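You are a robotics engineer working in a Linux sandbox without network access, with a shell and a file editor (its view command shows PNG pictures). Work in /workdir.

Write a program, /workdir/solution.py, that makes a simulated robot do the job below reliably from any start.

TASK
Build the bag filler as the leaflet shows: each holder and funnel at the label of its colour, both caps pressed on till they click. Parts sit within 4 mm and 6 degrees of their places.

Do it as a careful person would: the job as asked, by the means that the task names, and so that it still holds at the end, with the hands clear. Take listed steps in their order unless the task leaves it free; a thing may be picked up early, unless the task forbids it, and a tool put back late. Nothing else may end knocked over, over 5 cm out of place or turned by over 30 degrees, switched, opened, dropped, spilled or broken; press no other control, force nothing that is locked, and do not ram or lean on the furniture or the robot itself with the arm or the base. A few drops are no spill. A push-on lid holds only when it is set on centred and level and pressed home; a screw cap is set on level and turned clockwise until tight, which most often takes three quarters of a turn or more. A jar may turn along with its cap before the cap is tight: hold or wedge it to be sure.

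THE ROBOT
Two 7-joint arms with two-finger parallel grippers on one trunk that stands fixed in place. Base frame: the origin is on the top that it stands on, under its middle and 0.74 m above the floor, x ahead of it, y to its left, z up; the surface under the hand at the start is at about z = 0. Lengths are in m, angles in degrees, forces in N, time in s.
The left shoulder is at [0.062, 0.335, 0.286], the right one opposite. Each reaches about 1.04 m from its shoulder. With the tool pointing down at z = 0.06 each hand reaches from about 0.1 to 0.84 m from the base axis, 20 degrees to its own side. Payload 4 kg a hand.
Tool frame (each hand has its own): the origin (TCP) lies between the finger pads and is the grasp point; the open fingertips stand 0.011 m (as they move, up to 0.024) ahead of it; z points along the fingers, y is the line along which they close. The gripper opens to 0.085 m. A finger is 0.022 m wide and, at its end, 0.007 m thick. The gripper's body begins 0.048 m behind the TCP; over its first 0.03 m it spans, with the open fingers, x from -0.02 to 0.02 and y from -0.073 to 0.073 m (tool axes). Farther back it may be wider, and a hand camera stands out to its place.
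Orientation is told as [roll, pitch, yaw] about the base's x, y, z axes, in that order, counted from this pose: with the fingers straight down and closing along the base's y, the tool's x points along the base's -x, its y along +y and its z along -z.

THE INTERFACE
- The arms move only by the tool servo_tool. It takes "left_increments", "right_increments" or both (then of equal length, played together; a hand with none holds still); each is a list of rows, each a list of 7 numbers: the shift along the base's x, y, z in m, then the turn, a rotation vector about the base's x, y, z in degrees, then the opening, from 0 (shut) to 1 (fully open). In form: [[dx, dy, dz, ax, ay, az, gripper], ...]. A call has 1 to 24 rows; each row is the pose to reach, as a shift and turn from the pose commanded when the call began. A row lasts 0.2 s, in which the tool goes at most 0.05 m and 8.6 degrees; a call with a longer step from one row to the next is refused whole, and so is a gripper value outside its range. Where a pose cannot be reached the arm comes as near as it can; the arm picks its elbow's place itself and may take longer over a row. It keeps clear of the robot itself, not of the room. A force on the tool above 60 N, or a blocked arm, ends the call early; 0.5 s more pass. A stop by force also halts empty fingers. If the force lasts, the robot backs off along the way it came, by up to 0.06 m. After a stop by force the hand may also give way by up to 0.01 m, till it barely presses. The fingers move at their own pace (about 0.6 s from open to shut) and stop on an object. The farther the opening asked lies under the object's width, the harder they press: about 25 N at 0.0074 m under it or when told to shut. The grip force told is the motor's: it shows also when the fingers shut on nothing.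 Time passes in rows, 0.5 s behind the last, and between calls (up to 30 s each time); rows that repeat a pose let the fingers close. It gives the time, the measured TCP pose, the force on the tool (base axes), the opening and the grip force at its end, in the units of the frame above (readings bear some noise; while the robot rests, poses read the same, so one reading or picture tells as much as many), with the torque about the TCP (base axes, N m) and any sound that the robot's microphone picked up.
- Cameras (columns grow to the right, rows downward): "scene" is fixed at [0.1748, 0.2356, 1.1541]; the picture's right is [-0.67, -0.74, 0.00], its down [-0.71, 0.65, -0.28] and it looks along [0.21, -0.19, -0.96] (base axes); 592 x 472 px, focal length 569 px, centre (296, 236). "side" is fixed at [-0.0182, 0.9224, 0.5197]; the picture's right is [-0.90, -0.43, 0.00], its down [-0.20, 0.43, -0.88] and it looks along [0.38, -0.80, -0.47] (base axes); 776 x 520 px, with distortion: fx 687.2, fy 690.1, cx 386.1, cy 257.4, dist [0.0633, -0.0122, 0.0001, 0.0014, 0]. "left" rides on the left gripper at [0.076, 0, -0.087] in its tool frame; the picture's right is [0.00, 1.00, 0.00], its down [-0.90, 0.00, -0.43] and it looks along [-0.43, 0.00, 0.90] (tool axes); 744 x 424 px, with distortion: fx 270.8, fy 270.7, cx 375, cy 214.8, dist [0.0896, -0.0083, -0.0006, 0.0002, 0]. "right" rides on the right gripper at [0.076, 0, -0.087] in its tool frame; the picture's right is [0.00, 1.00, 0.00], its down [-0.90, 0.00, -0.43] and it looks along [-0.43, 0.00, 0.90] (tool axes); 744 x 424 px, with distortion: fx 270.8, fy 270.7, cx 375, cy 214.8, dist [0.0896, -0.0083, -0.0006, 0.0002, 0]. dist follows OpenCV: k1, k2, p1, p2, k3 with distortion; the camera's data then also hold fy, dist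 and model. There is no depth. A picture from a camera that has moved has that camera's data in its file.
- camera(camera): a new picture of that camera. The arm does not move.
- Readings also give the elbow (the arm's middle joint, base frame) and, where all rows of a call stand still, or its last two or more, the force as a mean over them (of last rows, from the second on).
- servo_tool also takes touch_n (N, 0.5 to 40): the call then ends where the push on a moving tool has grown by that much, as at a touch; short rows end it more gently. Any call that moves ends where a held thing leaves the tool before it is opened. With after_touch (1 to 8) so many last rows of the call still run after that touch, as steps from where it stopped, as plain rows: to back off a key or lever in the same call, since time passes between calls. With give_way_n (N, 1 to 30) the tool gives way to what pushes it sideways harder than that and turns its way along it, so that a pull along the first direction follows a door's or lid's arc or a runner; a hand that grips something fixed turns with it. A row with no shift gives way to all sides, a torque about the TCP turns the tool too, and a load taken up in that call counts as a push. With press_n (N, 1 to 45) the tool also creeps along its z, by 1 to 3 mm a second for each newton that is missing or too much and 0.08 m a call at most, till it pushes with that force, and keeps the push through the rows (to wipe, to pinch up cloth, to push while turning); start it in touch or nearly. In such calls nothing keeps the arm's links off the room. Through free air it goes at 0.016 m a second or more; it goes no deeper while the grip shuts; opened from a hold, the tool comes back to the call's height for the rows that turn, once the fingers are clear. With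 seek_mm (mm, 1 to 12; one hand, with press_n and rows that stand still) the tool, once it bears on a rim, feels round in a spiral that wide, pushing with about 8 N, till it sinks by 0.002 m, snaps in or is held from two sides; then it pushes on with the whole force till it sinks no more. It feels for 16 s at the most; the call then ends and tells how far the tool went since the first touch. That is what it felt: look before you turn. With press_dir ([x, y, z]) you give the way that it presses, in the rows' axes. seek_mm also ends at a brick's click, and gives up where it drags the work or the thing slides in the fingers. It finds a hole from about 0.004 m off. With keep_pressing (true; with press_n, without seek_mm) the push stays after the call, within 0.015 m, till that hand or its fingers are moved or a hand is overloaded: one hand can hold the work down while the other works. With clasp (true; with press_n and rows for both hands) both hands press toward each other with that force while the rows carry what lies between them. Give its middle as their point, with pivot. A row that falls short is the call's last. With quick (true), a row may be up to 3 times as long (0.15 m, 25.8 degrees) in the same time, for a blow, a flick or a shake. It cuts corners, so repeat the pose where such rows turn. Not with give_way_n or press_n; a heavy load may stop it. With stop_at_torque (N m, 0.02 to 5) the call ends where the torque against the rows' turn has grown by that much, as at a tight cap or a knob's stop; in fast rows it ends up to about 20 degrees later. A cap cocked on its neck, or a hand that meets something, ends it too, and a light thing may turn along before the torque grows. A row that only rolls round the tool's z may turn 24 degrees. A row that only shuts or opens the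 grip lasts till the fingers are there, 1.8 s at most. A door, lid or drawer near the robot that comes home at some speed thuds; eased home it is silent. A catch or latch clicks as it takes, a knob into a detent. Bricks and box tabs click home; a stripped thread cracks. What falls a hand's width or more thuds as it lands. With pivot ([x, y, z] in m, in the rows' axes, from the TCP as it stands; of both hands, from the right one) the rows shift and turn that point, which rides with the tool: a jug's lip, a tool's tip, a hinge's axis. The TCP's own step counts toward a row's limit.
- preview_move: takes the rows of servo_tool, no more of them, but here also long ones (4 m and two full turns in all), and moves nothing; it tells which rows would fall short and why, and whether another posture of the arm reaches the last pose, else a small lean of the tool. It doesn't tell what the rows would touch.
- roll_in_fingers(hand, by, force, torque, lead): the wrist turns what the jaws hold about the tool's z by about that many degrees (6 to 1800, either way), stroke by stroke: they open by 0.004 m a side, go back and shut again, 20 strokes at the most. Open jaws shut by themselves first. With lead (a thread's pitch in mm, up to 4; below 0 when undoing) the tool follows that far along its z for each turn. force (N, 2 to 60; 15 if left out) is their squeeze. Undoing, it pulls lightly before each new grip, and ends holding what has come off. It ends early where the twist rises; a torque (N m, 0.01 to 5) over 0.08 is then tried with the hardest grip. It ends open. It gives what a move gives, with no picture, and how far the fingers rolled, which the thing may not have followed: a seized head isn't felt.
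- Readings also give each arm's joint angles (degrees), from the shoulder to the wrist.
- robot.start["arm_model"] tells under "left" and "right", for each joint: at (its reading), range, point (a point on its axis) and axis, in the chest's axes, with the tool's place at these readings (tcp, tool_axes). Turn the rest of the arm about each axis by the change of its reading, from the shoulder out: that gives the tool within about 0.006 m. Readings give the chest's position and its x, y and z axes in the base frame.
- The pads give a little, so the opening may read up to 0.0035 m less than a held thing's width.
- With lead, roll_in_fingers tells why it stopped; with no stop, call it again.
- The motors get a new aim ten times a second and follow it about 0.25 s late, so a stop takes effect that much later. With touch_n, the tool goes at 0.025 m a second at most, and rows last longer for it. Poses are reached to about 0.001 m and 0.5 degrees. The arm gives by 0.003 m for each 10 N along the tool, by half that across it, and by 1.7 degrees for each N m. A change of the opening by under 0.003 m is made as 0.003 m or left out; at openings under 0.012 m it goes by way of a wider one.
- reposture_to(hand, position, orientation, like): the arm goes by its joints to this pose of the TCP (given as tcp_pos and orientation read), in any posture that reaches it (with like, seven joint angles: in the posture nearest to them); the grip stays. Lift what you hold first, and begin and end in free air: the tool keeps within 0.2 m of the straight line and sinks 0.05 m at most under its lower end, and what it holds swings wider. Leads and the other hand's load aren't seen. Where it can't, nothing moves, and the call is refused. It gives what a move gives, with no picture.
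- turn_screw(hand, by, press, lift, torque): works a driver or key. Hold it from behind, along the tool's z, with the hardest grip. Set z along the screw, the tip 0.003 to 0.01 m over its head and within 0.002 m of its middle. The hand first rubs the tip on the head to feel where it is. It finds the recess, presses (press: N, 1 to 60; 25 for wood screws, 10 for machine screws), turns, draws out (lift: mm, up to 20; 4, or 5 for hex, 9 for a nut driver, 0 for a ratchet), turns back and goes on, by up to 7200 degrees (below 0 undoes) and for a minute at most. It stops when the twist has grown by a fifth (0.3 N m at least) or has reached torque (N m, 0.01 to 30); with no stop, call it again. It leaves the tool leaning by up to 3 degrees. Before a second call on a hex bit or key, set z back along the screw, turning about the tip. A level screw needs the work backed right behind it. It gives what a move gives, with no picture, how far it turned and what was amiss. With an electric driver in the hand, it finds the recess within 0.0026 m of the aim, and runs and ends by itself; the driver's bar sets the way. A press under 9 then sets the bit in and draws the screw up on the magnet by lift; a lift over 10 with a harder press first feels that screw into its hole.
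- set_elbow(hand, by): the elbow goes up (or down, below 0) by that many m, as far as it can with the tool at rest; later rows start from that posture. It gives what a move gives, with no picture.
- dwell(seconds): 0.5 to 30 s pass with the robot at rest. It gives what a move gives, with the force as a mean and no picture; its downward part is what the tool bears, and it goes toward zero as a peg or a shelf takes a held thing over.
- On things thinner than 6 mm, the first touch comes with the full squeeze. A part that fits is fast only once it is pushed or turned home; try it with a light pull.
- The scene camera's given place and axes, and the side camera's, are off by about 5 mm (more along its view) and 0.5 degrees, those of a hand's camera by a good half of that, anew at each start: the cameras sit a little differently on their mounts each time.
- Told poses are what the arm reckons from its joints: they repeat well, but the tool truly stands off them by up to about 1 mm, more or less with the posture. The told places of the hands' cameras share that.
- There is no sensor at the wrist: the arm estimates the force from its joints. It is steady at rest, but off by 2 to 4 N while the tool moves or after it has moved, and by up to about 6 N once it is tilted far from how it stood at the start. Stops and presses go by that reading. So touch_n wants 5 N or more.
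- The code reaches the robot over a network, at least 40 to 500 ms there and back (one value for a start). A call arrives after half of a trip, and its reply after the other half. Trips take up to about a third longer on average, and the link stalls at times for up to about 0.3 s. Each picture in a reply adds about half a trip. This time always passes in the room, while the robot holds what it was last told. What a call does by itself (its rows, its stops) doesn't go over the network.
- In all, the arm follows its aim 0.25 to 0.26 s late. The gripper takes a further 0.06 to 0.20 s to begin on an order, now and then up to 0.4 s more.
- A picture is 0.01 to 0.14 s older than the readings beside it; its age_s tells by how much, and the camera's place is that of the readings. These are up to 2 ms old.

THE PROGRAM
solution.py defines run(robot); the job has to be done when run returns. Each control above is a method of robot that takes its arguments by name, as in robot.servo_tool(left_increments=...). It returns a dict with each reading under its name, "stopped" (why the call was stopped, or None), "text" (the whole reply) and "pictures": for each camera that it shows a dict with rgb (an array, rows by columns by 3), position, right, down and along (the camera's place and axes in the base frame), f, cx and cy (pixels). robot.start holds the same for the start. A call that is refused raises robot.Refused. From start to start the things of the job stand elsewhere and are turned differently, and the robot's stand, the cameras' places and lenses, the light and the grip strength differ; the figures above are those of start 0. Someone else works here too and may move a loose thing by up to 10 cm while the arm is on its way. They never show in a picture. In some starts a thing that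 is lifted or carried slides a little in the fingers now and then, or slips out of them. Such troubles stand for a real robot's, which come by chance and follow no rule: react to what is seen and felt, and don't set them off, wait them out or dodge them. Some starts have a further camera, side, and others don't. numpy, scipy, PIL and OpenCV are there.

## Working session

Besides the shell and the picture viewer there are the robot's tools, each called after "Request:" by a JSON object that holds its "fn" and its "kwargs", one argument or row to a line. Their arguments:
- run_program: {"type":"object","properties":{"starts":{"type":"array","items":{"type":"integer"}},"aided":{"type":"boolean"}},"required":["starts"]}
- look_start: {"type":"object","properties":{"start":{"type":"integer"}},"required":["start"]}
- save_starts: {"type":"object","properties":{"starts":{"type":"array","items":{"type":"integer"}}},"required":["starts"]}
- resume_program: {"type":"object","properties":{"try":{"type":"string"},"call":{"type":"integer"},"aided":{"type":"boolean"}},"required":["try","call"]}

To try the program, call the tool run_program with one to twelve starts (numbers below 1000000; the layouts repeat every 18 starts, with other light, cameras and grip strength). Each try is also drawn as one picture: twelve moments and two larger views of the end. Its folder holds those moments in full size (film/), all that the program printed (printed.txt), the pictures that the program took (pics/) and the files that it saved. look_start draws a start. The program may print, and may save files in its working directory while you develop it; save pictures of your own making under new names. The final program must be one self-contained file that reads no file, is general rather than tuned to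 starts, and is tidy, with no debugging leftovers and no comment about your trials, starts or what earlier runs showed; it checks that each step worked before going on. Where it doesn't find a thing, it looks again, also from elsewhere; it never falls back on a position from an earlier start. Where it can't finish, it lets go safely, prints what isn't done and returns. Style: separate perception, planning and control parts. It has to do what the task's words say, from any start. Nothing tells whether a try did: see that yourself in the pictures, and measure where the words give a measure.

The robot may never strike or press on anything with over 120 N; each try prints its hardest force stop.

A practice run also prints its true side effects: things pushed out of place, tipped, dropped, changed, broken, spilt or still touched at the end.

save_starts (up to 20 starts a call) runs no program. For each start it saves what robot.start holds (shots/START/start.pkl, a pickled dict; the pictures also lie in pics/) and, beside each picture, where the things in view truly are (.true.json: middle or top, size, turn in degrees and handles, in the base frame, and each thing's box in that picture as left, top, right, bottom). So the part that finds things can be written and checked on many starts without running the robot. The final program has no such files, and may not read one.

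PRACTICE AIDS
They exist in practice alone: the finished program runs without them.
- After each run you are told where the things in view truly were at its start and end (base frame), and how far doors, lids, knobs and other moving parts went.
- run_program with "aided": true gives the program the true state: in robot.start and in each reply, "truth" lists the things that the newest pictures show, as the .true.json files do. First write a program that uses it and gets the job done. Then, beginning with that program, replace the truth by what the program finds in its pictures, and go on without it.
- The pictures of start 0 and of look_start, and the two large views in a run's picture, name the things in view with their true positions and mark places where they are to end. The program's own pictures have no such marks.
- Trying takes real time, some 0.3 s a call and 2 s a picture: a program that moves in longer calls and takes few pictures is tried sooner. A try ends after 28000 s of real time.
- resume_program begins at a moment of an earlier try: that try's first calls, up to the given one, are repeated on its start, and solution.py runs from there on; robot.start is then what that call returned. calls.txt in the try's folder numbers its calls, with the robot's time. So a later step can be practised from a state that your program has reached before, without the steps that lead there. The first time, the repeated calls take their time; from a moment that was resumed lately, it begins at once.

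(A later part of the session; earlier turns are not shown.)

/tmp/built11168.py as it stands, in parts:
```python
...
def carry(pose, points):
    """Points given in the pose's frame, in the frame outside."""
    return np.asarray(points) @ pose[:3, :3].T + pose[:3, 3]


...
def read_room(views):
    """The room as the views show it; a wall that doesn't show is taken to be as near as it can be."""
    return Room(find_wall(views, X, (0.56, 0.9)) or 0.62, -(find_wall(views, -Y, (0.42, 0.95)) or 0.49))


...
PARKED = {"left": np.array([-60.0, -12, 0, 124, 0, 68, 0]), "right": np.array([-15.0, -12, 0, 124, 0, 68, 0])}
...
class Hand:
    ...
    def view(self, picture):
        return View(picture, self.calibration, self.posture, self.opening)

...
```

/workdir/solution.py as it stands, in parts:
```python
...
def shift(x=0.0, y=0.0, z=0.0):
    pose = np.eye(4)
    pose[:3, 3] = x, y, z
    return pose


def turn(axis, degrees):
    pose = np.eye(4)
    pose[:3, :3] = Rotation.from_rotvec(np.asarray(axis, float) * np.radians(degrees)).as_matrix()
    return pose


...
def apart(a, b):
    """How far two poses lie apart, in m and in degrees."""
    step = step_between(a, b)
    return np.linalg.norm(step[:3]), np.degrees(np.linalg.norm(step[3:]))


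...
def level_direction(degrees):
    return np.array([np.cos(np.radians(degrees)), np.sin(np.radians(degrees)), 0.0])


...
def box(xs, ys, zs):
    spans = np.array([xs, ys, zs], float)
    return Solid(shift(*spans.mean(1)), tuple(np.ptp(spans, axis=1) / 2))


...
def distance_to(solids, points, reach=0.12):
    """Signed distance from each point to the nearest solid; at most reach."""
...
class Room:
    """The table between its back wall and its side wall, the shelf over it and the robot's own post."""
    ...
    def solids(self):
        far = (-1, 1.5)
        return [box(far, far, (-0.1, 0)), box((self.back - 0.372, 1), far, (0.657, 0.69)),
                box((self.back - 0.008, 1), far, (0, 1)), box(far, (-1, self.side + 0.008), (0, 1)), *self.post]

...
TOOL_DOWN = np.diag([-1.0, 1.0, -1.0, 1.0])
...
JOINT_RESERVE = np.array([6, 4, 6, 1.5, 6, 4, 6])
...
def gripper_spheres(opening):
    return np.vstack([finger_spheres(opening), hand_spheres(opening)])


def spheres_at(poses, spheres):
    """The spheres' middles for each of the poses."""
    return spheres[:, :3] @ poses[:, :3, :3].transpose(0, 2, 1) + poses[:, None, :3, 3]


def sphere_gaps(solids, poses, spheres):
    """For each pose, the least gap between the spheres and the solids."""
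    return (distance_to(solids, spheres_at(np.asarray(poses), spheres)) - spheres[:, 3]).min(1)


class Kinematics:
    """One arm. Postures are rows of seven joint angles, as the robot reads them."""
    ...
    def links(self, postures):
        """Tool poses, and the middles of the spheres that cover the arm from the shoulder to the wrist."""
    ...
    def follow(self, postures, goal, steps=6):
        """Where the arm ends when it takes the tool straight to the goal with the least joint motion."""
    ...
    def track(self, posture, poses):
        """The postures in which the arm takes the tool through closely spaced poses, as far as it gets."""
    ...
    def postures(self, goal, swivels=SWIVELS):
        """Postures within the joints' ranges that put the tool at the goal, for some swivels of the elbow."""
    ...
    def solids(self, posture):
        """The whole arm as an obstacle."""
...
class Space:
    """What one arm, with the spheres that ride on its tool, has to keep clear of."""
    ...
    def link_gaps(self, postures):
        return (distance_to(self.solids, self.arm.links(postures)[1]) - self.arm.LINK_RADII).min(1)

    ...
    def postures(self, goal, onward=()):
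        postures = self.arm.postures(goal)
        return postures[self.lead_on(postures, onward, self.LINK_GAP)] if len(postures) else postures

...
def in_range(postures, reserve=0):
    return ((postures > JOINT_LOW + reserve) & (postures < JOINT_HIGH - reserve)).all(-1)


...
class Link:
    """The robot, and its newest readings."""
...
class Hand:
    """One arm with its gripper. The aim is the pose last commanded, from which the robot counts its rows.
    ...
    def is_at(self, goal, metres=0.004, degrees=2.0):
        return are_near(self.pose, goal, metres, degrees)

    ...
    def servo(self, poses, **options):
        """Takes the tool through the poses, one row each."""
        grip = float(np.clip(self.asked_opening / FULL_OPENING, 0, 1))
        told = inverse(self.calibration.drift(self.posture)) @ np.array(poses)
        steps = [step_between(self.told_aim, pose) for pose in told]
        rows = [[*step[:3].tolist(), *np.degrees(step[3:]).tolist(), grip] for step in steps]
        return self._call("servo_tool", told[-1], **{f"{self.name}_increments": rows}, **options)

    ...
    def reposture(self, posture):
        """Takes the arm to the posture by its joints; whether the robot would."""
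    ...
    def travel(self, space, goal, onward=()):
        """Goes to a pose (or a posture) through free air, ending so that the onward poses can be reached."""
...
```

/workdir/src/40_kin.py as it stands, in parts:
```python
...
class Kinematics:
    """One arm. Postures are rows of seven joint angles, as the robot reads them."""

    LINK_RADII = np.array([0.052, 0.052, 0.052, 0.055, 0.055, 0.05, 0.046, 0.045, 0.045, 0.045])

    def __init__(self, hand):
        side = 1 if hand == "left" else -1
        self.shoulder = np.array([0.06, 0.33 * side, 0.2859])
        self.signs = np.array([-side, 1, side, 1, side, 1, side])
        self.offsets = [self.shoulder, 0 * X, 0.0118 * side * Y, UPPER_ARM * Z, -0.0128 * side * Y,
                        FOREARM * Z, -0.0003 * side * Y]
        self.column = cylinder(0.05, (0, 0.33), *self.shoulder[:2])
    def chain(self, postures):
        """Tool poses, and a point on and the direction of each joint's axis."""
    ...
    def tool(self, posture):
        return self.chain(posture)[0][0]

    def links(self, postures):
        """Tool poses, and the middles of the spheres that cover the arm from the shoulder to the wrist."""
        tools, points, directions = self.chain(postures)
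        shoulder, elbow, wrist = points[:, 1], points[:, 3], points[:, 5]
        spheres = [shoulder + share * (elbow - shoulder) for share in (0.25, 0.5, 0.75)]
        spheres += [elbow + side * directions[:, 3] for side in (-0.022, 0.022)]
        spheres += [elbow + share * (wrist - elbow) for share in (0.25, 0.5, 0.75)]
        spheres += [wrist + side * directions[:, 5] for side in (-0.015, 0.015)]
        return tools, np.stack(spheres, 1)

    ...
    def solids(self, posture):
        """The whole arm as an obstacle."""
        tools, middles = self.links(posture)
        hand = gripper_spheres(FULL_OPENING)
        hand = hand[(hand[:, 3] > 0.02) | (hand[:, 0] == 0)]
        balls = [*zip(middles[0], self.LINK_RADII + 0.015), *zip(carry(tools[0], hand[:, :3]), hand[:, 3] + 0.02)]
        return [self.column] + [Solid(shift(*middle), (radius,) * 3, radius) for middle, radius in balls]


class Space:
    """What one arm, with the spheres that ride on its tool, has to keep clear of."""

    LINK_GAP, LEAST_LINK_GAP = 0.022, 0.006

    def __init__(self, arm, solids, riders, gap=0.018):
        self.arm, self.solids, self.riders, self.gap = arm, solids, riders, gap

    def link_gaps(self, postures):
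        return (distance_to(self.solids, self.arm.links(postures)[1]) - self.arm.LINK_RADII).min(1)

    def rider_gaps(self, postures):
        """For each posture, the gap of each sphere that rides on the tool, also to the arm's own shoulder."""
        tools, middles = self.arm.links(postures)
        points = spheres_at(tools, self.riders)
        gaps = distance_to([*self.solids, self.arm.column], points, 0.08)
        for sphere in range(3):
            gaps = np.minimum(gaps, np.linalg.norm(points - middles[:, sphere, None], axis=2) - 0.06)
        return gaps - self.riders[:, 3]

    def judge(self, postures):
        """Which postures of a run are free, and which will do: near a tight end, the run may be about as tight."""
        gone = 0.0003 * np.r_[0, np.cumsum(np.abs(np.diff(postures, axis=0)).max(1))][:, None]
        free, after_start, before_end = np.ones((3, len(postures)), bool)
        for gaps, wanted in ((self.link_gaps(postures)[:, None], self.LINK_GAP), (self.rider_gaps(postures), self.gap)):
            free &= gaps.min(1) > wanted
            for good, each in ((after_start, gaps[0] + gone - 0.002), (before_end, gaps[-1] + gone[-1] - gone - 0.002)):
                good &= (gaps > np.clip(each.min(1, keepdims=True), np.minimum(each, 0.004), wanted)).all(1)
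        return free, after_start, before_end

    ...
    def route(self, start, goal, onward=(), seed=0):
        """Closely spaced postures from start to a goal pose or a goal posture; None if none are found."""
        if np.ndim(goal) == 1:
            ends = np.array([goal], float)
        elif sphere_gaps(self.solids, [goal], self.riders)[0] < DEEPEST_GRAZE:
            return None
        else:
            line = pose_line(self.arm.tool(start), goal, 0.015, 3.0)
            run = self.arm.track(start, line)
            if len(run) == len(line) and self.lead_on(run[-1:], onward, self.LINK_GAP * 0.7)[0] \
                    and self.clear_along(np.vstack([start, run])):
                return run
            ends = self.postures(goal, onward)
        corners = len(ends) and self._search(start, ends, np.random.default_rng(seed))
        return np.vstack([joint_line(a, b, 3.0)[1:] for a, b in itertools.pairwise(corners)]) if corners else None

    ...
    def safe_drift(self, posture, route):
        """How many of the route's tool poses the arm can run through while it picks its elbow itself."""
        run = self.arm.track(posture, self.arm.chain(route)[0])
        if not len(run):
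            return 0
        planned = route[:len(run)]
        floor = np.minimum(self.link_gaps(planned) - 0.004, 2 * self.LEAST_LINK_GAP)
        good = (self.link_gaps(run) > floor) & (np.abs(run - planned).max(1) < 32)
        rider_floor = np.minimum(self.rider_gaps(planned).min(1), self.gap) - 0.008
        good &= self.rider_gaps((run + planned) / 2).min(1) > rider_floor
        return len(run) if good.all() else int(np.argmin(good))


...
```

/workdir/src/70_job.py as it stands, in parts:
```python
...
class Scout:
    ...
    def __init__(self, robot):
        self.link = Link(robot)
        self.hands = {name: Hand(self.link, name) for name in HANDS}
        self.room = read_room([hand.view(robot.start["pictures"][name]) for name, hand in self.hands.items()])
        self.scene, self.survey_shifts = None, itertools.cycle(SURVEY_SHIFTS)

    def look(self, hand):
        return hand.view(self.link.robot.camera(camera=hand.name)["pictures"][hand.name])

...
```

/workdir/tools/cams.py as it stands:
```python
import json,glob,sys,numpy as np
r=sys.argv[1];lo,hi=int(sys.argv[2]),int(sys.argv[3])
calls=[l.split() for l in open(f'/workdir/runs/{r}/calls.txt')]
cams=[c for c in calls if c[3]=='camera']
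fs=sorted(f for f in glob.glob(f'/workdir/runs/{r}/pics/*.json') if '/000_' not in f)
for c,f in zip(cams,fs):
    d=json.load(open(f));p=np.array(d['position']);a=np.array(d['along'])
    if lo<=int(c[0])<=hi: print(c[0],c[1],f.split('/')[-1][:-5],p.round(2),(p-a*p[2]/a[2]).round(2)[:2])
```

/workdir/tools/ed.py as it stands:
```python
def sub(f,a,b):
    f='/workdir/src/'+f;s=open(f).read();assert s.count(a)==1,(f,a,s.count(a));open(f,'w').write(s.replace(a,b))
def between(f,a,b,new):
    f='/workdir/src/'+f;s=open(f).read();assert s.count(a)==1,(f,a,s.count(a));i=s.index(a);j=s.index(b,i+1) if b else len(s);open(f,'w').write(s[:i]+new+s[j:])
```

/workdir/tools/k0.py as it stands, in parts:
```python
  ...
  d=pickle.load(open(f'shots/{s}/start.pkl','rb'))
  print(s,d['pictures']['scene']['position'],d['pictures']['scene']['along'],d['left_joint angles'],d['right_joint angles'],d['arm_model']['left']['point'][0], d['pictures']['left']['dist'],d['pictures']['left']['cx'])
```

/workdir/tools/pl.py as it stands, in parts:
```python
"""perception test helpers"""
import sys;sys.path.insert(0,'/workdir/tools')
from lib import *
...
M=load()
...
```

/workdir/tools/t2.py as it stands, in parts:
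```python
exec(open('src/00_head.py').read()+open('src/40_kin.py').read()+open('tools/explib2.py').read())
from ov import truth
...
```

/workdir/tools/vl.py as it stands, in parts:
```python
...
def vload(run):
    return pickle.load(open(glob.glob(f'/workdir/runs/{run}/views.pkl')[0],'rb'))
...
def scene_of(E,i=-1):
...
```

```bash
cd /workdir && export OMP_NUM_THREADS=1 && cat > /tmp/x.py <<'EOF'

def own(arm,q,riders):
    tools,mid=arm.links(q);p=spheres_at(tools,riders)[0]
    g=np.array([distance_to([arm.column],p,0.2)]+[np.linalg.norm(p-mid[0,k],axis=1)-0.06 for k in range(3)])-riders[:,3]
    i=np.unravel_index(g.argmin(),g.shape);return g.min(),i[0],riders[i[1]].round(3).tolist()
def run(robot):
    link=Link(robot);h=Hand(link,"left");arm=h.arm;R=gripper_spheres(0.085)
    room=Room(0.70,-0.70);solids=[*room.solids,box((0.15,0.7),(-0.7,0.62),(0,0.06)),box((0.32,0.7),(-0.7,0.58),(0,0.16)),*Kinematics("right").solids(np.array(link.readings["right_joint angles"]))]
    sp=Space(arm,solids,R);rng=np.random.default_rng(1);n=0
    for it in range(20000):
        if n>=26: break
        a=rng.uniform(-20,110);r=rng.uniform(0.06,0.25)
        T=shift(*(arm.shoulder*[1,1,0]+r*level_direction(a)+rng.uniform(0.03,0.25)*Z))@turn(Z,rng.uniform(0,360))@turn(Y,rng.uniform(0,35))@turn(Z,rng.uniform(0,360))@TOOL_DOWN
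        Q=arm.postures(T)
        if not len(Q): continue
        q=Q[rng.integers(len(Q))]
        if not -0.03<own(arm,q,R)[0]<-0.015: continue
        out=[shift(*d*level_direction(a))@T for d in np.arange(0.004,0.1,0.004)];run_=arm.track(q,out)
        k=[i for i,x in enumerate(run_) if own(arm,x,R)[0]>0.03]
        if not k: continue
        k=k[0];run_=run_[:k+1]
        if sp.link_gaps(run_).min()<0.04 or sphere_gaps(solids,[T]+out[:k+1],R).min()<0.015 or not in_range(run_,JOINT_RESERVE).all(): continue
        try:
            if not h.travel(sp,run_[-1]) or not h.reposture(run_[-1]): continue
        except Setback as e: print('setback',e);continue
        n+=1;path=(out[:k][::-1]+[T]);res='through'
        for p in path:
            pred=arm.follow(h.posture,p,steps=1)[0][0];g=own(arm,pred,R);before=h.posture
            s=h.servo([p]);dev=np.abs(h.posture-pred).max()
            if s or dev>2 or not h.is_at(p,0.003): res=f'dev {dev:.0f} short {apart(h.pose,p)[0]*1000:.0f} {s[:60]}';break
        print(n,'gap %.0f'%(g[0]*1000),g[1:],'z %.2f'%p[2,3],'q4 %.0f'%pred[3],res,flush=True)
        h.reposture(run_[-1])
EOF
cat src/*.py /tmp/x.py > solution.py
```

```text
(no output)
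```

Request:
{"fn": "resume_program", "kwargs": {
  "try": "025_start47",
  "call": 80
}}

```text
start 47: the program ran to its end; ended at 835 s after 410 calls; force stops 0; side effects: none; picture: runs/031_start47/film.png
truly, at the start (base frame, m): filler base middle [0.362, 0.049, 0.013], turned -93.0 degrees; upright middle [0.379, 0.496, 0.078], turned -83.0 degrees; upright middle [0.389, 0.422, 0.078], turned -83.0 degrees; funnel deck middle [0.333, 0.309, 0.021], turned 7.0 degrees; red bag holder middle [0.24, -0.368, 0.034], turned -90.0 degrees; red funnel middle [0.445, -0.28, 0.05], turned -90.0 degrees; stopper middle [0.378, -0.386, 0.047], turned -131.0 degrees; yellow bag holder middle [0.2, -0.166, 0.034], turned 35.0 degrees; yellow funnel middle [0.496, -0.372, 0.05], turned 3.0 degrees; stopper middle [0.124, -0.385, 0.013], turned -85.0 degrees; green bag holder middle [0.207, -0.287, 0.034], turned -5.0 degrees; green funnel middle [0.324, -0.244, 0.05], turned -41.0 degrees; stopper middle [0.292, -0.368, 0.047], turned 135.0 degrees; locking cap middle [0.31, 0.524, 0.018], turned 10.0 degrees; locking cap middle [0.224, 0.458, 0.018], turned -143.0 degrees; filler leaflet middle [0.62, 0.05, 0.133], turned -90.0 degrees
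truly, at the end (base frame, m): filler base middle [0.362, 0.049, 0.013], turned -93.0 degrees; upright middle [0.379, 0.496, 0.078], turned -83.0 degrees; upright middle [0.389, 0.422, 0.078], turned -83.0 degrees; funnel deck middle [0.333, 0.309, 0.021], turned 7.0 degrees; red bag holder middle [0.24, -0.368, 0.034], turned -90.0 degrees; red funnel middle [0.445, -0.28, 0.05], turned -90.0 degrees; stopper middle [0.378, -0.386, 0.047], turned -131.0 degrees; yellow bag holder middle [0.2, -0.166, 0.034], turned 35.0 degrees; yellow funnel middle [0.496, -0.372, 0.05], turned 3.0 degrees; stopper middle [0.124, -0.385, 0.013], turned -85.0 degrees; green bag holder middle [0.207, -0.287, 0.034], turned -5.0 degrees; green funnel middle [0.324, -0.244, 0.05], turned -41.0 degrees; stopper middle [0.292, -0.368, 0.047], turned 135.0 degrees; locking cap middle [0.31, 0.524, 0.018], turned 10.0 degrees; locking cap middle [0.224, 0.458, 0.018], turned -143.0 degrees; filler frame board middle [0.322, 0.393, 0.011], turned -83.0 degrees
1 gap 8 (np.int64(1), [0.082, 0.0, -0.098, 0.023]) z 0.25 q4 128 dev 8 short 1 
2 gap 7 (np.int64(0), [-0.038, 0.0, -0.103, 0.022]) z 0.22 q4 138 dev 14 short 0 
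3 gap 4 (np.int64(0), [0.008, -0.046, 0.008, 0.004]) z 0.19 q4 135 dev 1 short 6 
4 gap 9 (np.int64(0), [-0.007, -0.064, -0.041, 0.011]) z 0.23 q4 134 dev 13 short 1 
5 gap 8 (np.int64(0), [-0.007, 0.064, -0.041, 0.011]) z 0.22 q4 131 dev 36 short 1 
6 gap 8 (np.int64(0), [0.008, -0.046, 0.008, 0.004]) z 0.11 q4 136 dev 1 short 3 
7 gap 3 (np.int64(0), [0.082, 0.0, -0.098, 0.023]) z 0.24 q4 138 dev 10 short 0 
8 gap 27 (np.int64(0), [0.007, 0.064, -0.041, 0.011]) z 0.21 q4 137 dev 8 short 0 
9 gap 9 (np.int64(0), [0.082, 0.0, -0.098, 0.023]) z 0.16 q4 136 dev 5 short 1 
10 gap 1 (np.int64(0), [0.082, 0.0, -0.098, 0.023]) z 0.20 q4 133 dev 60 short 0 
11 gap 24 (np.int64(0), [-0.038, 0.0, -0.103, 0.022]) z 0.23 q4 140 dev 7 short 0 
12 gap -2 (np.int64(0), [-0.038, 0.0, -0.103, 0.022]) z 0.24 q4 140 dev 1 short 3 
13 gap -16 (np.int64(1), [0.082, 0.0, -0.098, 0.023]) z 0.25 q4 126 through
14 gap 3 (np.int64(0), [-0.008, 0.046, 0.008, 0.004]) z 0.13 q4 138 dev 1 short 6 
15 gap -7 (np.int64(0), [-0.007, -0.063, -0.083, 0.013]) z 0.21 q4 141 dev 1 short 6 
16 gap 25 (np.int64(0), [-0.007, -0.063, -0.083, 0.013]) z 0.23 q4 139 dev 15 short 0 
17 gap 23 (np.int64(0), [0.007, 0.063, -0.083, 0.013]) z 0.23 q4 139 dev 21 short 1 
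18 gap -16 (np.int64(1), [0.057, 0.027, -0.158, 0.026]) z 0.19 q4 141 dev 1 short 6 
19 gap -2 (np.int64(0), [0.007, -0.063, -0.083, 0.013]) z 0.25 q4 135 dev 1 short 3 
20 gap 9 (np.int64(0), [0.007, -0.064, -0.062, 0.012]) z 0.24 q4 135 dev 21 short 1 
21 gap 33 (np.int64(0), [0.082, 0.0, -0.098, 0.023]) z 0.25 q4 135 dev 3 short 0 
22 gap 5 (np.int64(0), [-0.008, 0.046, 0.008, 0.004]) z 0.16 q4 136 dev 0 short 3 
23 gap -16 (np.int64(1), [0.082, 0.0, -0.098, 0.023]) z 0.17 q4 136 dev 1 short 5 
24 gap 4 (np.int64(0), [0.007, -0.063, -0.083, 0.013]) z 0.24 q4 140 dev 13 short 0 
25 gap 28 (np.int64(0), [-0.007, 0.064, -0.041, 0.011]) z 0.25 q4 133 dev 27 short 0 
26 gap -1 (np.int64(0), [0.007, 0.063, -0.083, 0.013]) z 0.24 q4 138 dev 9 short 0
```

```bash
cd /workdir && export OMP_NUM_THREADS=1 && nproc && cp -r src /tmp/src_024 && python3 - <<'EOF'
import sys
sys.path.insert(0,'/workdir/tools')
from ed import *
f='40_kin.py'
sub(f,'LINK_RADII = np.array([0.052, 0.052','LINK_RADII = np.array([0.076, 0.052, 0.052')
sub(f,'for share in (0.25, 0.5, 0.75)]\n        spheres += [elbow + side','for share in (0, 0.25, 0.5, 0.75)]\n        spheres += [elbow + side')
between(f,'    def link_gaps(self','    def judge(self','''    def link_gaps(self, postures):
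        """For each posture, the least gap of the arm's links to the solids and to what rides on the tool. The robot
        would keep its hand off its shoulder by itself, but by a swing of the elbow that takes no heed of the room."""
        tools, middles = self.arm.links(postures)
        gaps = distance_to(self.solids, middles)
        to_riders = np.linalg.norm(spheres_at(tools, self.riders)[:, None] - middles[:, :4, None], axis=3)
        gaps[:, :4] = np.minimum(gaps[:, :4], (to_riders - self.riders[:, 3]).min(2))
        return (gaps - self.arm.LINK_RADII).min(1)

    def rider_gaps(self, postures):
        """For each posture, the gap of each sphere that rides on the tool."""
        points = spheres_at(self.arm.chain(postures)[0], self.riders)
        return distance_to([*self.solids, self.arm.column], points, 0.08) - self.riders[:, 3]

''')
f='70_job.py'
sub(f,'''read_room([hand.view(robot.start["pictures"][name]) for name, hand in self.hands.items()])''','''read_room([self.look(hand) for hand in self.hands.values()])''')
EOF
cd tools && cat > t_b.py <<'EOF'
from vl import *
for h in M.HANDS:
    arm=M.Kinematics(h);sp=M.Space(arm,[],M.gripper_spheres(0.085));print(h,sp.link_gaps(M.PARKED[h]),arm.tool(M.PARKED[h])[:3,3])
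print(sp.link_gaps(np.array([-81.5, 42.1, -111.6, 137.0, 31.4, 78.6, 137.7])))
EOF
python3 t_b.py; (SRC=/tmp/src_024 python3 t_plan.py $(seq 0 17) > /tmp/plan_old.txt 2>&1 &) ; timeout 560 python3 t_plan.py $(seq 0 17) > /tmp/plan_new.txt 2>&1; paste -d'\n' /tmp/plan_old.txt /tmp/plan_new.txt | cut -c1-260
```

```text
1
left [0.044] [0.16308816 0.50595392 0.27026566]
right [0.044] [ 0.25731255 -0.38152388  0.27026566]
[-0.01670632]
== 0 16s hg[12] l0:9/15 | hr[15] r0:30/45 | cb[0] l2:30/30 | sw[0] r0:15/15 5s | sw[0] r0:15/15 4s
== 0 21s hg[12] r0:21/30 | hr[15] r0:30/45 | cb[0] l2:30/30 | sw[0] r0:15/15 7s | sw[0] r0:15/15 7s
== 1 14s cb[0] l1:15/15 | sw[0] r0:15/15 5s
== 1 14s hr[0] l0:15/15 | cb[0] l1:15/15 | sw[0] r0:15/15 5s
== 2 30s hr[0] r0:15/15 | cb[23] l1:23/0 | sw[0] l0:15/15 7s | sw[0] r0:15/15 9s | sw[97] r1:8/9>[ 0.42 -0.45]t96 8s | sw[96] l3:51/45
== 2 33s hg[0] l0:15/15 | hr[0] r0:15/15 | cb[23] l1:23/0 | sw[0] l0:15/15 8s | sw[0] r0:15/15 9s | sw[97] r1:8/9>[ 0.42 -0.45]t96 9s | sw[96] l3:51/45
== 3 12s hr[0] r0:30/30 | cb[0] r1:15/15 | cb[0] l1:15/15 | sw[0] r0:15/15 | sw[97] r1:7/7>[ 0.37 -0.54]t96 4s | sw[96] r3:37/60
== 3 16s hr[0] r0:30/30 | cb[0] r1:15/15 | cb[0] l1:15/15 | sw[0] r0:15/15 3s | sw[97] r1:7/7>[ 0.37 -0.54]t96 4s | sw[96] r3:37/60
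== 4 6s hr[15] r0:17/15 | sw[97] l3:37/60
== 4 6s hr[15] r0:17/15 | sw[97] l3:37/60
== 5 28s hg[0] r0:15/15 | hr[91] r3:46/45 | fy[78] r0:18/60>[ 0.4 -0.5]t0 4s | sw[0] r0:15/15 10s | sw[0] l0:15/15 6s | sw[0] r0:15/15 4s
== 5 24s hg[0] r0:15/15 | hr[91] r3:46/45 | fy[78] r0:18/60>[ 0.4 -0.5]t0 4s | sw[0] r0:15/15 7s | sw[0] l0:15/15 6s | sw[0] r0:15/15 4s
== 6 8s hg[13] l0:11/15 | hr[16] r0:29/45
== 6 6s hg[13] r0:23/30 | hr[16] r0:29/45
== 7 19s hr[0] r0:15/15 | cb[0] l1:15/15 | cb[85] l1:25/60 | fy[77] r1:17/60 o10/6 | sw[0] l0:15/15 8s | sw[0] l0:15/15 5s
== 7 22s hr[0] r0:15/15 | cb[0] l1:15/15 | cb[85] l1:25/60 | fy[77] r1:17/60 o10/6 | sw[0] l0:15/15 7s | sw[0] l0:15/15 9s
== 8 17s hg[0] l0:30/30 | hr[0] r3:15/15 | cb[0] l1:15/15 | sw[0] r0:15/15 7s | sw[0] r0:15/15 6s
== 8 19s hg[0] r2:45/45 3s | hr[0] r3:15/15 | cb[0] l1:15/15 | sw[0] r0:15/15 7s | sw[0] r0:15/15 4s
== 9 15s ub[0] l2:15/15 | cb[0] l1:15/15 | sw[0] l0:15/15 5s | sw[0] l0:15/15
== 9 13s ub[0] l2:15/15 | cb[0] l1:15/15 | sw[0] l0:15/15 5s | sw[0] l0:15/15
== 10 21s hg[0] l0:15/15 | hr[11] r0:25/15 | fy[77] r0:17/60 o10/6 | sw[0] r0:15/15 4s | sw[96] r1:9/9>[ 0.4 -0.5]t96 9s | sw[96] l3:51/45
== 10 17s hg[0] r3:30/30 | hr[11] r0:25/15 | fy[77] r0:17/60 o10/6 | sw[0] r0:15/15 4s | sw[96] r1:9/9>[ 0.4 -0.5]t96 6s | sw[96] l3:51/45
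== 11 32s hg[0] r0:15/15 | hr[0] r3:15/15 | cb[0] l1:15/15 | sw[0] r0:15/15 | sw[0] r0:15/15 | sw[97] r5:38/38>[0.2  0.02]t96 21s | sw[96] l3:37/60
== 11 51s hg[0] r0:15/15 | hr[0] r3:15/15 | cb[0] l1:15/15 | sw[0] r0:15/15 3s | sw[0] r0:15/15 3s | sw[97] r5:38/38>[ 0.37 -0.54]t96 34s | sw[96] r1:7/7>[ 0.37 -0.54]t96 5s | sw[96] r3:37/60
== 12 15s ub[0] l0:15/15 | cb[86] l1:15/2>[0.23 0.67]t88 4s | cb[88] l1:28/60 | sw[0] r0:15/15 5s
== 12 18s ub[0] l0:15/15 | cb[86] l1:15/2>[0.23 0.67]t88 4s | cb[88] l1:28/60 | sw[0] r0:15/15 7s
== 13 36s hg[0] l0:15/15 | sw[0] r0:15/15>[ 0.4 -0.5]t0 7s | hr[13] r3:35/45 | cb[0] l1:15/15 | fr[77] r4:17/60>[ 0.29 -0.03]t0 5s | sw[0] r0:15/15 7s | sw[0] r0:15/15 9s | sw[0] r0:15/15 4s
== 13 38s hg[0] r0:30/30 | sw[0] r0:15/15>[ 0.4 -0.5]t0 7s | hr[13] r3:35/45 | cb[0] l1:15/15 | fr[77] r4:17/60>[ 0.29 -0.03]t0 4s | sw[0] r0:15/15 8s | sw[0] r0:15/15 9s | sw[0] r0:15/15 4s
== 14 27s sw[0] r0:15/15>[ 0.42 -0.45]t0 9s | hr[0] r0:30/30 | sw[0] r0:15/15 4s | sw[97] r1:8/9>[ 0.44 -0.42]t96 7s | sw[96] r3:37/60
== 14 27s sw[0] r0:15/15>[ 0.42 -0.45]t0 9s | hr[0] r0:30/30 | sw[0] r0:15/15 4s | sw[97] r1:8/9>[ 0.44 -0.42]t96 7s | sw[96] r3:37/60
== 15 23s hg[0] r0:30/30 | sw[0] r0:15/15 8s | sw[0] r0:15/15 7s | sw[0] r0:15/15
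== 15 25s hy[0] l0:0/0 o3/10 | hg[0] r0:30/30 | sw[0] r0:15/15 8s | sw[0] r0:15/15 8s | sw[0] r0:15/15 4s
== 16 14s hg[4] l0:4/0 | hr[0] r3:15/15 | d[0] l0:0/0 o6/10 | sw[0] l0:15/15 5s | sw[0] l0:30/30 5s
== 16 24s hg[4] l0:4/0 | hr[0] r3:15/15 | d[0] l0:0/0 o6/10 | sw[0] l0:15/15 9s | sw[0] r0:30/30 10s
== 17 37s hr[0] r0:30/30 | hy[90] r0:45/45 | fr[77] r4:2/2>[ 0.42 -0.46]t77 6s | fr[77] r1:17/60 o10/6 | sw[0] l0:15/15 8s | sw[0] l0:15/15 12s | sw[0] r0:15/15 5s
== 17 37s hr[0] r0:30/30 | hy[90] r0:45/45 | fr[77] r4:2/2>[ 0.42 -0.46]t77 7s | fr[77] r1:17/60 o10/6 | sw[0] l0:15/15 8s | sw[0] l0:15/15 10s | sw[0] r0:15/15 4s
```

```bash
cd /workdir && export OMP_NUM_THREADS=1 && python3 - <<'EOF'
import sys
sys.path.insert(0,'/workdir/tools')
from ed import *
f='40_kin.py'
sub(f,'''        balls = [*zip(middles[0], self.LINK_RADII + 0.015), *zip(carry(tools[0], hand[:, :3]), hand[:, 3] + 0.02)]
''','''        radii = self.LINK_RADII[0], *self.LINK_RADII[1:] + 0.015
        balls = [*zip(middles[0], radii), *zip(carry(tools[0], hand[:, :3]), hand[:, 3] + 0.02)]
''')
EOF
cd tools; timeout 560 python3 t_plan.py 0 1 2 6 8 10 11 13 15 16 | cut -c1-260; grep -l "leant" ../runs/0*/log.txt
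```

```text
== 0 14s hg[12] r0:21/30 | hr[15] r0:30/45 | cb[0] l2:30/30 | sw[0] r0:15/15 5s | sw[0] r0:15/15 4s
== 1 13s hr[0] l0:15/15 | cb[0] l1:15/15 | sw[0] r0:15/15 4s
== 2 33s hg[0] l0:15/15 | hr[0] r0:15/15 | cb[23] l1:23/0 | sw[0] l0:15/15 7s | sw[0] r0:15/15 10s | sw[97] r1:8/9>[ 0.42 -0.45]t96 10s | sw[96] l3:51/45
== 6 8s hg[13] r0:23/30 | hr[16] r0:29/45
== 8 21s hg[0] l0:30/30 | hr[0] r3:15/15 | cb[0] l1:15/15 | sw[0] r0:15/15 9s | sw[0] r0:15/15 6s
== 10 22s hg[0] l0:15/15 | hr[11] r0:25/15 | fy[77] r0:17/60 o10/6 | sw[0] r0:15/15 5s | sw[96] r1:9/9>[ 0.4 -0.5]t96 8s | sw[96] l3:51/45
== 11 60s hg[0] r0:15/15 | hr[0] r3:15/15 | cb[0] l1:15/15 | sw[0] r0:15/15 5s | sw[0] r0:15/15 4s | sw[97] r5:38/38>[ 0.37 -0.54]t96 39s | sw[96] r1:7/7>[ 0.37 -0.54]t96 6s | sw[96] r3:37/60
== 13 37s hg[0] r0:30/30 | sw[0] r0:15/15>[ 0.4 -0.5]t0 6s | hr[13] r3:35/45 | cb[0] l1:15/15 | fr[77] r4:17/60>[ 0.29 -0.03]t0 4s | sw[0] r0:15/15 8s | sw[0] r0:15/15 9s | sw[0] r0:15/15 5s
== 15 27s hg[0] r0:30/30 | sw[0] r0:15/15 8s | sw[0] r0:15/15 9s | sw[0] r0:15/15 4s
== 16 26s hg[4] l0:4/0 | hr[0] r3:15/15 | d[0] l0:0/0 o6/10 | sw[0] l0:15/15 9s | sw[0] r0:30/30 11s
../runs/022_start28/log.txt
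```

```bash
cd /workdir && grep -n "leant" -B14 -A8 runs/022_start28/log.txt | cut -c1-210; grep -h -o "{'[a-z][^}]*}$" runs/02*/log.txt | sed 's/[0-9.-]\+/N/g' | sort | uniq -c | sort -rn | head -20
```

```text
219-   210 servo l 4  t457 [236.5, 50.4, 111.8] F [0.5, 0.5, 0.1] w 36.1  
220-   211 LOOK l view 48 _lined_up
221-      inhand holder 0.57 moved [0.4, -0.0, -0.0] 0.0 err[-0.2, -1.2, 0.2] tilt 0.2/0 dyaw -0.5
222-      followed base 0.73 moved [0.2, -0.7, 0.1] 0.0 err[0.7, -1.1, 1.1] tilt 0.1/0 dyaw 0.4
223-   212 servo l 3  t460 [236.2, 50.3, 85.1] F [0.5, -0.4, 0.9] w 36.1  
224-   213 LOOK l view 49 _lined_up
225-      inhand holder 0.56 moved [0.0, 0.5, 0.3] 0.0 err[0.1, -0.9, -0.1] tilt 0.2/0 dyaw -0.5
226-      followed base 0.71 moved [-0.3, -0.1, 0.2] 0.0 err[0.4, -1.2, 1.3] tilt 0.0/0 dyaw 0.4
227-   214 servo l 2  t462 [236.9, 49.2, 85.3] F [1.1, -0.5, 0.8] w 36.1  
228-   215 servo l 13 {'touch_n': 6.0} t464 [236.8, 48.7, 79.6] F [1.4, 0.5, 1.4] w 36.1 TOUCH 
229-   216 servo l 10 {'press_n': 9, 'press_dir': [0, 0, -1], 'seek_mm': 3} t481 [235.7, 50.1, 71.3] F [-0.4, 0.0, 9.8] w 36.1  {'the left tool went since the first touch': [-0.0011, 0.0011, 0.0]}
230-   217 servo l 2  t482 [235.8, 50.3, 71.6] F [-1.1, 0.2, 1.0] w 36.1  
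231-   218 servo l 2  t484 [235.6, 50.1, 71.6] F [-0.7, 0.7, 1.0] w 55.9  
232-   219 servo l 6 {'touch_n': 12.0} t486 [235.3, 50.5, 91.9] F [0.9, 0.1, 0.6] w 55.9  
233:   220 servo l 4  t487 [234.8, 50.5, 141.7] F [1.6, 0.1, 1.1] w 55.9  {'the left forearm leant on something, up to 18 N': ''}
234-   221 LOOK l view 50 confirm
235-      followed holder 0.67 moved [-0.8, 0.2, 0.2] 0.6 err[0.7, -1.0, 0.5] tilt 0.5/0 dyaw 0.6
236-PLAN call 221 green holder [ 0.18  -0.294  0.034] -> green holder left grip 0 tilts 15/15 cpu 1 MB 443 real 507
237:   222 servo l 12  t492 [180.4, -268.2, 127.4] F [-0.9, 0.4, 2.0] w 55.9  {'the left forearm leant on something, up to 11 N': ''}
238-   223 servo l 2  t493 [180.7, -267.9, 127.6] F [-0.8, 0.4, 1.9] w 55.9  
239-   224 LOOK l view 51 take
240-      followed holder 0.73 moved [0.0, -0.3, -0.0] 0.8 err[-0.2, -0.9, -0.0] tilt 0.0/0 dyaw -0.2
241-   225 servo l 2  t495 [181.4, -268.3, 128.4] F [0.7, 0.3, 1.3] w 55.9  
242-   226 servo l 16 {'touch_n': 6.0} t499 [180.6, -286.7, 60.2] F [0.9, -0.2, 1.1] w 55.9  
243-   227 LOOK l view 52 _grasp
244-      followed holder 0.68 moved [0.0, -0.2, -0.0] 0.3 err[-0.2, -1.1, -0.1] tilt 0.2/0 dyaw 0.1
245-   228 servo l 2  t501 [180.5, -286.6, 60.2] F [0.8, -0.1, 1.3] w 36.1  
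     55 {'heard': 'snap'}
     18 {'the right tool went since the first touch': [N, N, N]}
     15 {'the left tool went since the first touch': [N, N, N]}
     10 {'heard': 'thud'}
      2 {'the left forearm leant on something, up to N N': ''}
      1 {'heard': 'pop'}
```

```bash
cd /workdir/tools && export OMP_NUM_THREADS=1 && cat > t_b.py <<'EOF'
from vl import *
np.set_printoptions(suppress=True,linewidth=200)
E=vload('022_start28');s=scene_of(E,50);print(s.room)
for i in (48,49,50,51):
    e=E[i];arm=M.Kinematics('left');q=e['q']['left'];t,m=arm.links(q)
    print(q,m[0][[4,5,9]].round(3).tolist())
    print('  post',(M.distance_to(s.room.post,m[0])-arm.LINK_RADII).round(3))
    print('  room',(M.distance_to(s.room.solids[:4],m[0])-arm.LINK_RADII).round(3))
EOF
python3 t_b.py
```

```text
Room(back=np.float64(0.6695000000000001), side=np.float64(-0.6885000000000002))
[  8.5  48.8 -78.3 122.4  57.   61.3 -33.3] [[0.36, 0.293, 0.579], [0.39, 0.297, 0.547], [0.224, 0.057, 0.421]]
  post [0.044 0.068 0.068 0.068 0.065 0.065 0.07  0.074 0.075 0.075 0.075]
  room [0.044 0.068 0.068 0.068 0.023 0.055 0.07  0.074 0.075 0.075 0.075]
[ 10.9  50.7 -74.  124.1  61.2  58.  -36.3] [[0.368, 0.277, 0.569], [0.396, 0.283, 0.536], [0.224, 0.057, 0.395]]
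  post [0.044 0.068 0.068 0.068 0.065 0.065 0.07  0.074 0.075 0.075 0.075]
  room [0.044 0.068 0.068 0.068 0.033 0.065 0.07  0.074 0.075 0.075 0.075]
[  5.4  44.4 -80.7 120.4  50.3  61.8 -27. ] [[0.338, 0.312, 0.602], [0.37, 0.316, 0.571], [0.226, 0.06, 0.451]]
  post [0.044 0.068 0.068 0.068 0.065 0.065 0.07  0.074 0.075 0.075 0.075]
  room [0.044 0.068 0.068 0.068 0.    0.031 0.054 0.074 0.075 0.075 0.075]
[ 44.4  59.7 -67.7  82.7  62.6  61.1 -27. ] [[0.315, 0.085, 0.516], [0.341, 0.083, 0.481], [0.172, -0.18, 0.425]]
  post [0.044 0.068 0.068 0.068 0.065 0.065 0.07  0.074 0.075 0.075 0.075]
  room [0.044 0.068 0.068 0.068 0.065 0.065 0.07  0.074 0.075 0.075 0.075]
```

View /workdir/runs/022_start28/film.png

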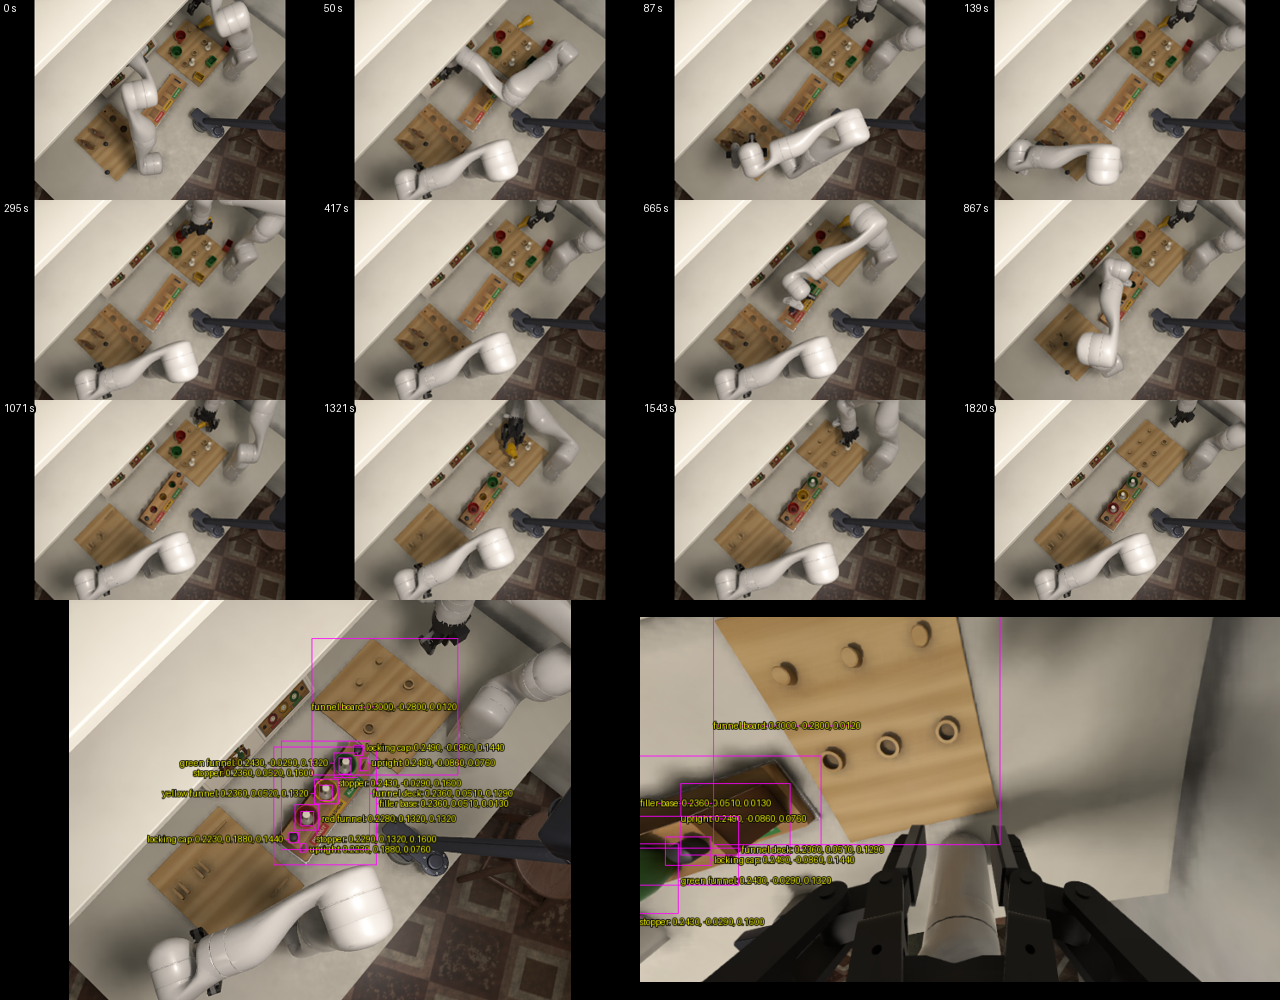

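```bash
cd /workdir && export OMP_NUM_THREADS=1 && python3 - <<'EOF'
import sys
sys.path.insert(0,'/workdir/tools')
from ed import *
f='40_kin.py'
sub(f,'LINK_GAP, LEAST_LINK_GAP = 0.022, 0.006','LINK_GAP, LEAST_LINK_GAP = 0.022, 0.013')
sub(f,'2 * self.LEAST_LINK_GAP','self.LEAST_LINK_GAP')
sub(f,'self.LINK_GAP * 0.7','self.LINK_GAP * 0.8')
EOF
grep -n "SETBACK the cap" -B9 runs/026_start50/log.txt | cut -c1-200; tools/lg.sh 026_start50; for s in 48 49 50; do echo == $s; python3 tools/cams.py 025_start$s 60 215 | tr '\n' '|' | sed 's/  */ /g' | cut -c1-1900; echo; done
```

```text
385-   312 servo r 4  t703 [256.9, -382.0, 270.6] F [0.0, 0.3, 0.0] w 55.5  
386-   313 servo l 9  t705 [329.1, 525.8, 104.5] F [-0.9, -0.4, 2.2] w 78.1  
387-   314 servo l 2  t707 [329.0, 525.9, 104.6] F [-0.8, -0.4, 2.2] w 43.3  
388-   315 LOOK l view 71 take
389-      followed cap 0.79 moved [0.1, -0.0, -0.0] 0.0 err[0.6, -0.2, -0.5] tilt 0.0/0
390-   316 servo l 2  t708 [329.0, 525.9, 104.6] F [-0.9, -0.4, 2.2] w 43.3  
391-   317 servo l 15 {'touch_n': 6.0} t712 [328.6, 526.1, 35.1] F [-0.2, -1.0, 0.9] w 43.3  
392-   318 LOOK l view 72 _grasp
393-      followed cap 0.01 moved [-0.1, -0.0, -0.0] 0.0 err[57.5, 0.8, -0.5] tilt 0.0/0
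394:SETBACK the cap isn't between the fingers
PLAN call 115 white stopper [ 0.265 -0.309  0.047] -> [ 0.42  -0.448  0.039] right grip 0 tilts 15/15 cpu 11
SETBACK the cap isn't between the fingers
IDENT cap False 4 [0.329 0.526 0.018] sup 0.00 err[57.6, 1.3, -0.5] tilt 0.0/0 cpu 2
REVISE 4 cpu 3 new [('cap', [0.272, 0.525, 0.018], 0.79, 'err[1.2, 0.1, -0.5] tilt 0.0/0', False)] 
NOTICE [('holder', [0.324, 0.136, 0.044], 'err[0.3, 0.3, 0.0] tilt 0.1/0 dyaw -0.6')]
IDENT stopper True 4 [ 0.59  -0.19   0.013] sup 0.72 err[-0.3, -0.6, 0.1] tilt 96.5/97 cpu 2
SETBACK the stopper has slipped out of the right hand
REVISE 3 cpu 2 new [('stopper', [0.482, -0.105, 0.047], 0.76, 'err[0.2, -0.5, 0.0] tilt 0.0/0', False)] 
PLAN call 622 white stopper [ 0.59  -0.19   0.013] -> [ 0.436 -0.416  0.013] right grip 1 tilts 9/9 cpu 7
IDENT stopper True 4 [ 0.436 -0.416  0.013] sup 0.76 err[0.1, -0.8, 0.2] tilt 96.6/97 cpu 2
== 48
63 150.9 081_left [0.26 0.07 0.2 ] [0.32 0.19]|65 155.1 083_left [0.37 0.09 0.2 ] [0.26 0.18]|67 159.4 086_left [0.36 0.2 0.2 ] [0.26 0.11]|72 172.1 092_right [0.38 0.12 0.2 ] [0.25 0.16]|74 176.3 095_right [0.34 0.22 0.19] [0.27 0.09]|76 180.6 097_right [0.23 0.19 0.19] [0.34 0.11]|84 231.1 107_left [ 0.34 -0.11 0.22] [ 0.24 -0.06]|87 236.9 110_left [ 0.34 -0.11 0.15] [ 0.27 -0.08]|92 247.1 116_left [0.34 0.08 0.2 ] [0.29 0.16]|94 249.6 118_left [0.34 0.08 0.17] [0.29 0.15]|100 259.9 125_left [0.34 0.08 0.23] [0.28 0.17]|109 274.4 135_left [ 0.18 -0.26 0.22] [ 0.28 -0.22]|112 280.1 138_left [ 0.18 -0.26 0.15] [ 0.25 -0.24]|120 302.9 148_right [ 0.24 -0.28 0.19] [ 0.26 -0.19]|122 307.3 150_right [ 0.32 -0.26 0.18] [ 0.19 -0.22]|124 311.9 152_right [ 0.27 -0.16 0.21] [ 0.23 -0.3 ]|128 319.3 157_right [ 0.2 -0.21 0.22] [ 0.3 -0.26]|131 350.8 161_right [ 0.37 -0.19 0.22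] [ 0.27 -0.23]|134 356.4 164_right [ 0.37 -0.19 0.15] [ 0.3 -0.22]|147 382.1 178_right [0.3 0.14 0.2 ] [0.35 0.06]|149 384.8 180_right [0.3 0.14 0.17] [0.34 0.07]|155 394.8 187_right [0.3 0.14 0.23] [0.36 0.05]|174 424.8 207_right [ 0.29 -0.12 0.22] [ 0.2 -0.18]|177 430.6 210_right [ 0.29 -0.12 0.15] [ 0.23 -0.16]|183 445.4 217_right [0.21 0.27 0.2 ] [0.26 0.19]|185 448.0 219_right [0.21 0.27 0.17] [0.26 0.2 ]|191 457.8 225_right [0.21 0.27 0.23] [0.27 0.18]|199 480.1 234_left [0.27 0.04 0.33] [0.34 0.27]|201 485.4 237_left [0.4 0.14 0.33] [0.17 0.14]|213 522.3 250_right [0.4 0.13 0.33] [0.17 0.16]|215 527.6 252_right [0.27 0.24 0.33] [0.33 0.01]|

== 49
62 159.4 081_left [0.24 0.04 0.19] [0.31 0.16]|64 164.1 084_left [0.35 0.05 0.19] [0.25 0.15]|66 168.7 087_left [0.35 0.16 0.19] [0.24 0.08]|77 191.6 100_right [0.37 0.09 0.19] [0.23 0.13]|79 196.6 102_right [0.32 0.19 0.19] [0.26 0.07]|81 201.3 104_right [0.22 0.16 0.2 ] [0.33 0.08]|88 250.2 114_right [ 0.45 -0.29 0.17] [ 0.51 -0.18]|90 255.0 116_right [ 0.54 -0.26 0.17] [ 0.44 -0.2 ]|95 264.5 122_right [ 0.52 -0.17 0.17] [ 0.46 -0.27]|103 284.0 131_right [ 0.43 -0.18 0.17] [ 0.53 -0.26]|113 305.9 142_right [ 0.16 -0.38 0.22] [ 0.19 -0.37]|118 322.4 148_right [ 0.19 -0.5 0.18] [ 0.13 -0.3 ]|120 327.5 150_right [ 0.26 -0.35 0.15] [ 0.08 -0.41]|126 339.6 157_right [ 0.16 -0.38 0.22] [ 0.17 -0.42]|140 378.2 173_left [ 0.22 -0.17 0.22] [ 0.13 -0.11]|143 384.3 176_left [ 0.22 -0.17 0.15] [ 0.16 -0.13]|148 396.3 182_left [0.36 0.11 0.2 ] [0.27 0.11]|150 399.2 184_left [0.36 0.11 0.17] [0.28 0.11]|156 410.2 190_left [0.36 0.11 0.23] [0.25 0.11]|159 416.6 194_left [ 0.25 -0.22 0.19] [ 0.09 -0.27]|162 423.0 197_left [ 0.23 -0.22 0.12] [ 0.13 -0.25]|171 444.4 207_left [0.31 0.11 0.18] [0.16 0.12]|173 447.2 209_left [0.31 0.11 0.15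] [0.18 0.12]|179 457.9 215_left [0.33 0.11 0.2 ] [0.15 0.12]|187 480.9 224_right [ 0.34 -0.35 0.22] [ 0.15 -0.34]|190 486.9 227_right [ 0.33 -0.35 0.16] [ 0.19 -0.34]|203 515.7 241_right [ 0.49 -0.55 0.19] [ 0.35 -0.47]|209 525.5 248_right [ 0.51 -0.55 0.22] [ 0.35 -0.46]|

== 50
63 147.1 079_right [0.4 0.11 0.19] [0.27 0.15]|65 151.1 082_right [0.37 0.21 0.19] [0.3 0.09]|67 155.1 084_right [0.26 0.19 0.19] [0.36 0.1 ]|70 191.2 088_right [ 0.29 -0.04 0.22] [ 0.21 -0.1 ]|73 196.6 091_right [ 0.29 -0.04 0.15] [ 0.23 -0.08]|78 205.9 097_right [ 0.25 -0.15 0.18] [ 0.21 -0.03]|80 210.0 099_right [ 0.3 -0.07 0.18] [ 0.17 -0.09]|82 214.2 102_right [ 0.22 -0.02 0.18] [ 0.24 -0.14]|84 218.3 104_right [ 0.16 -0.09 0.18] [ 0.29 -0.08]|91 266.5 113_left [ 0.32 -0.2 0.22] [ 0.25 -0.12]|94 271.8 116_left [ 0.32 -0.2 0.15] [ 0.27 -0.15]|101 285.3 124_left [0.34 0.06 0.2 ] [0.32 0.15]|103 287.8 126_left [0.34 0.06 0.17] [0.32 0.14]|109 297.2 133_left [0.34 0.06 0.23] [0.32 0.17]|112 302.9 136_left [ 0.18 -0.29 0.22] [ 0.24 -0.2 ]|115 308.5 139_left [ 0.18 -0.29 0.15] [ 0.22 -0.23]|121 323.8 146_left [0.48 0.18 0.2 ] [0.39 0.15]|123 326.3 148_left [0.48 0.18 0.17] [0.4 0.16]|129 335.8 155_left [0.48 0.18 0.23] [0.37 0.15]|135 357.8 162_right [ 0.38 -0.29 0.22] [ 0.19 -0.32]|138 363.0 165_right [ 0.36 -0.29 0.16] [ 0.23 -0.31]|151 385.4 179_right [ 0.52 -0.47 0.19] [ 0.36 -0.43]|157 393.8 186_right [ 0.53 -0.48 0.22] [ 0.36 -0.43]|160 399.3 189_right [ 0.3 -0.44 0.16] [ 0.15 -0.27]|163 404.7 192_right [ 0.27 -0.41 0.09] [ 0.19 -0.31]|169 418.7 199_right [0.36 0.15 0.14] [0.16 0.09]|171 420.9 201_right [0.36 0.15 0.12] [0.2 0.1]|177 430.4 207_right [0.4 0.16 0.16] [0.17 0.09]|183 447.1 214_left [0.3 0.04 0.33] [0.36 0.26]|189 458.7 220_left [0.43 0.14 0.33] [0.19 0.13]|198 478.2 230_right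 [0.42 0.12 0.33] [0.19 0.16]|200 483.3 232_right [0.31 0.24 0.33] [0.35 0.01]|206 500.1 239_left [0.47 0.51 0.29] [0.34 0.5 ]|209 505.2 242_left [0.47 0.52 0.22] [0.37 0.5 ]|
```

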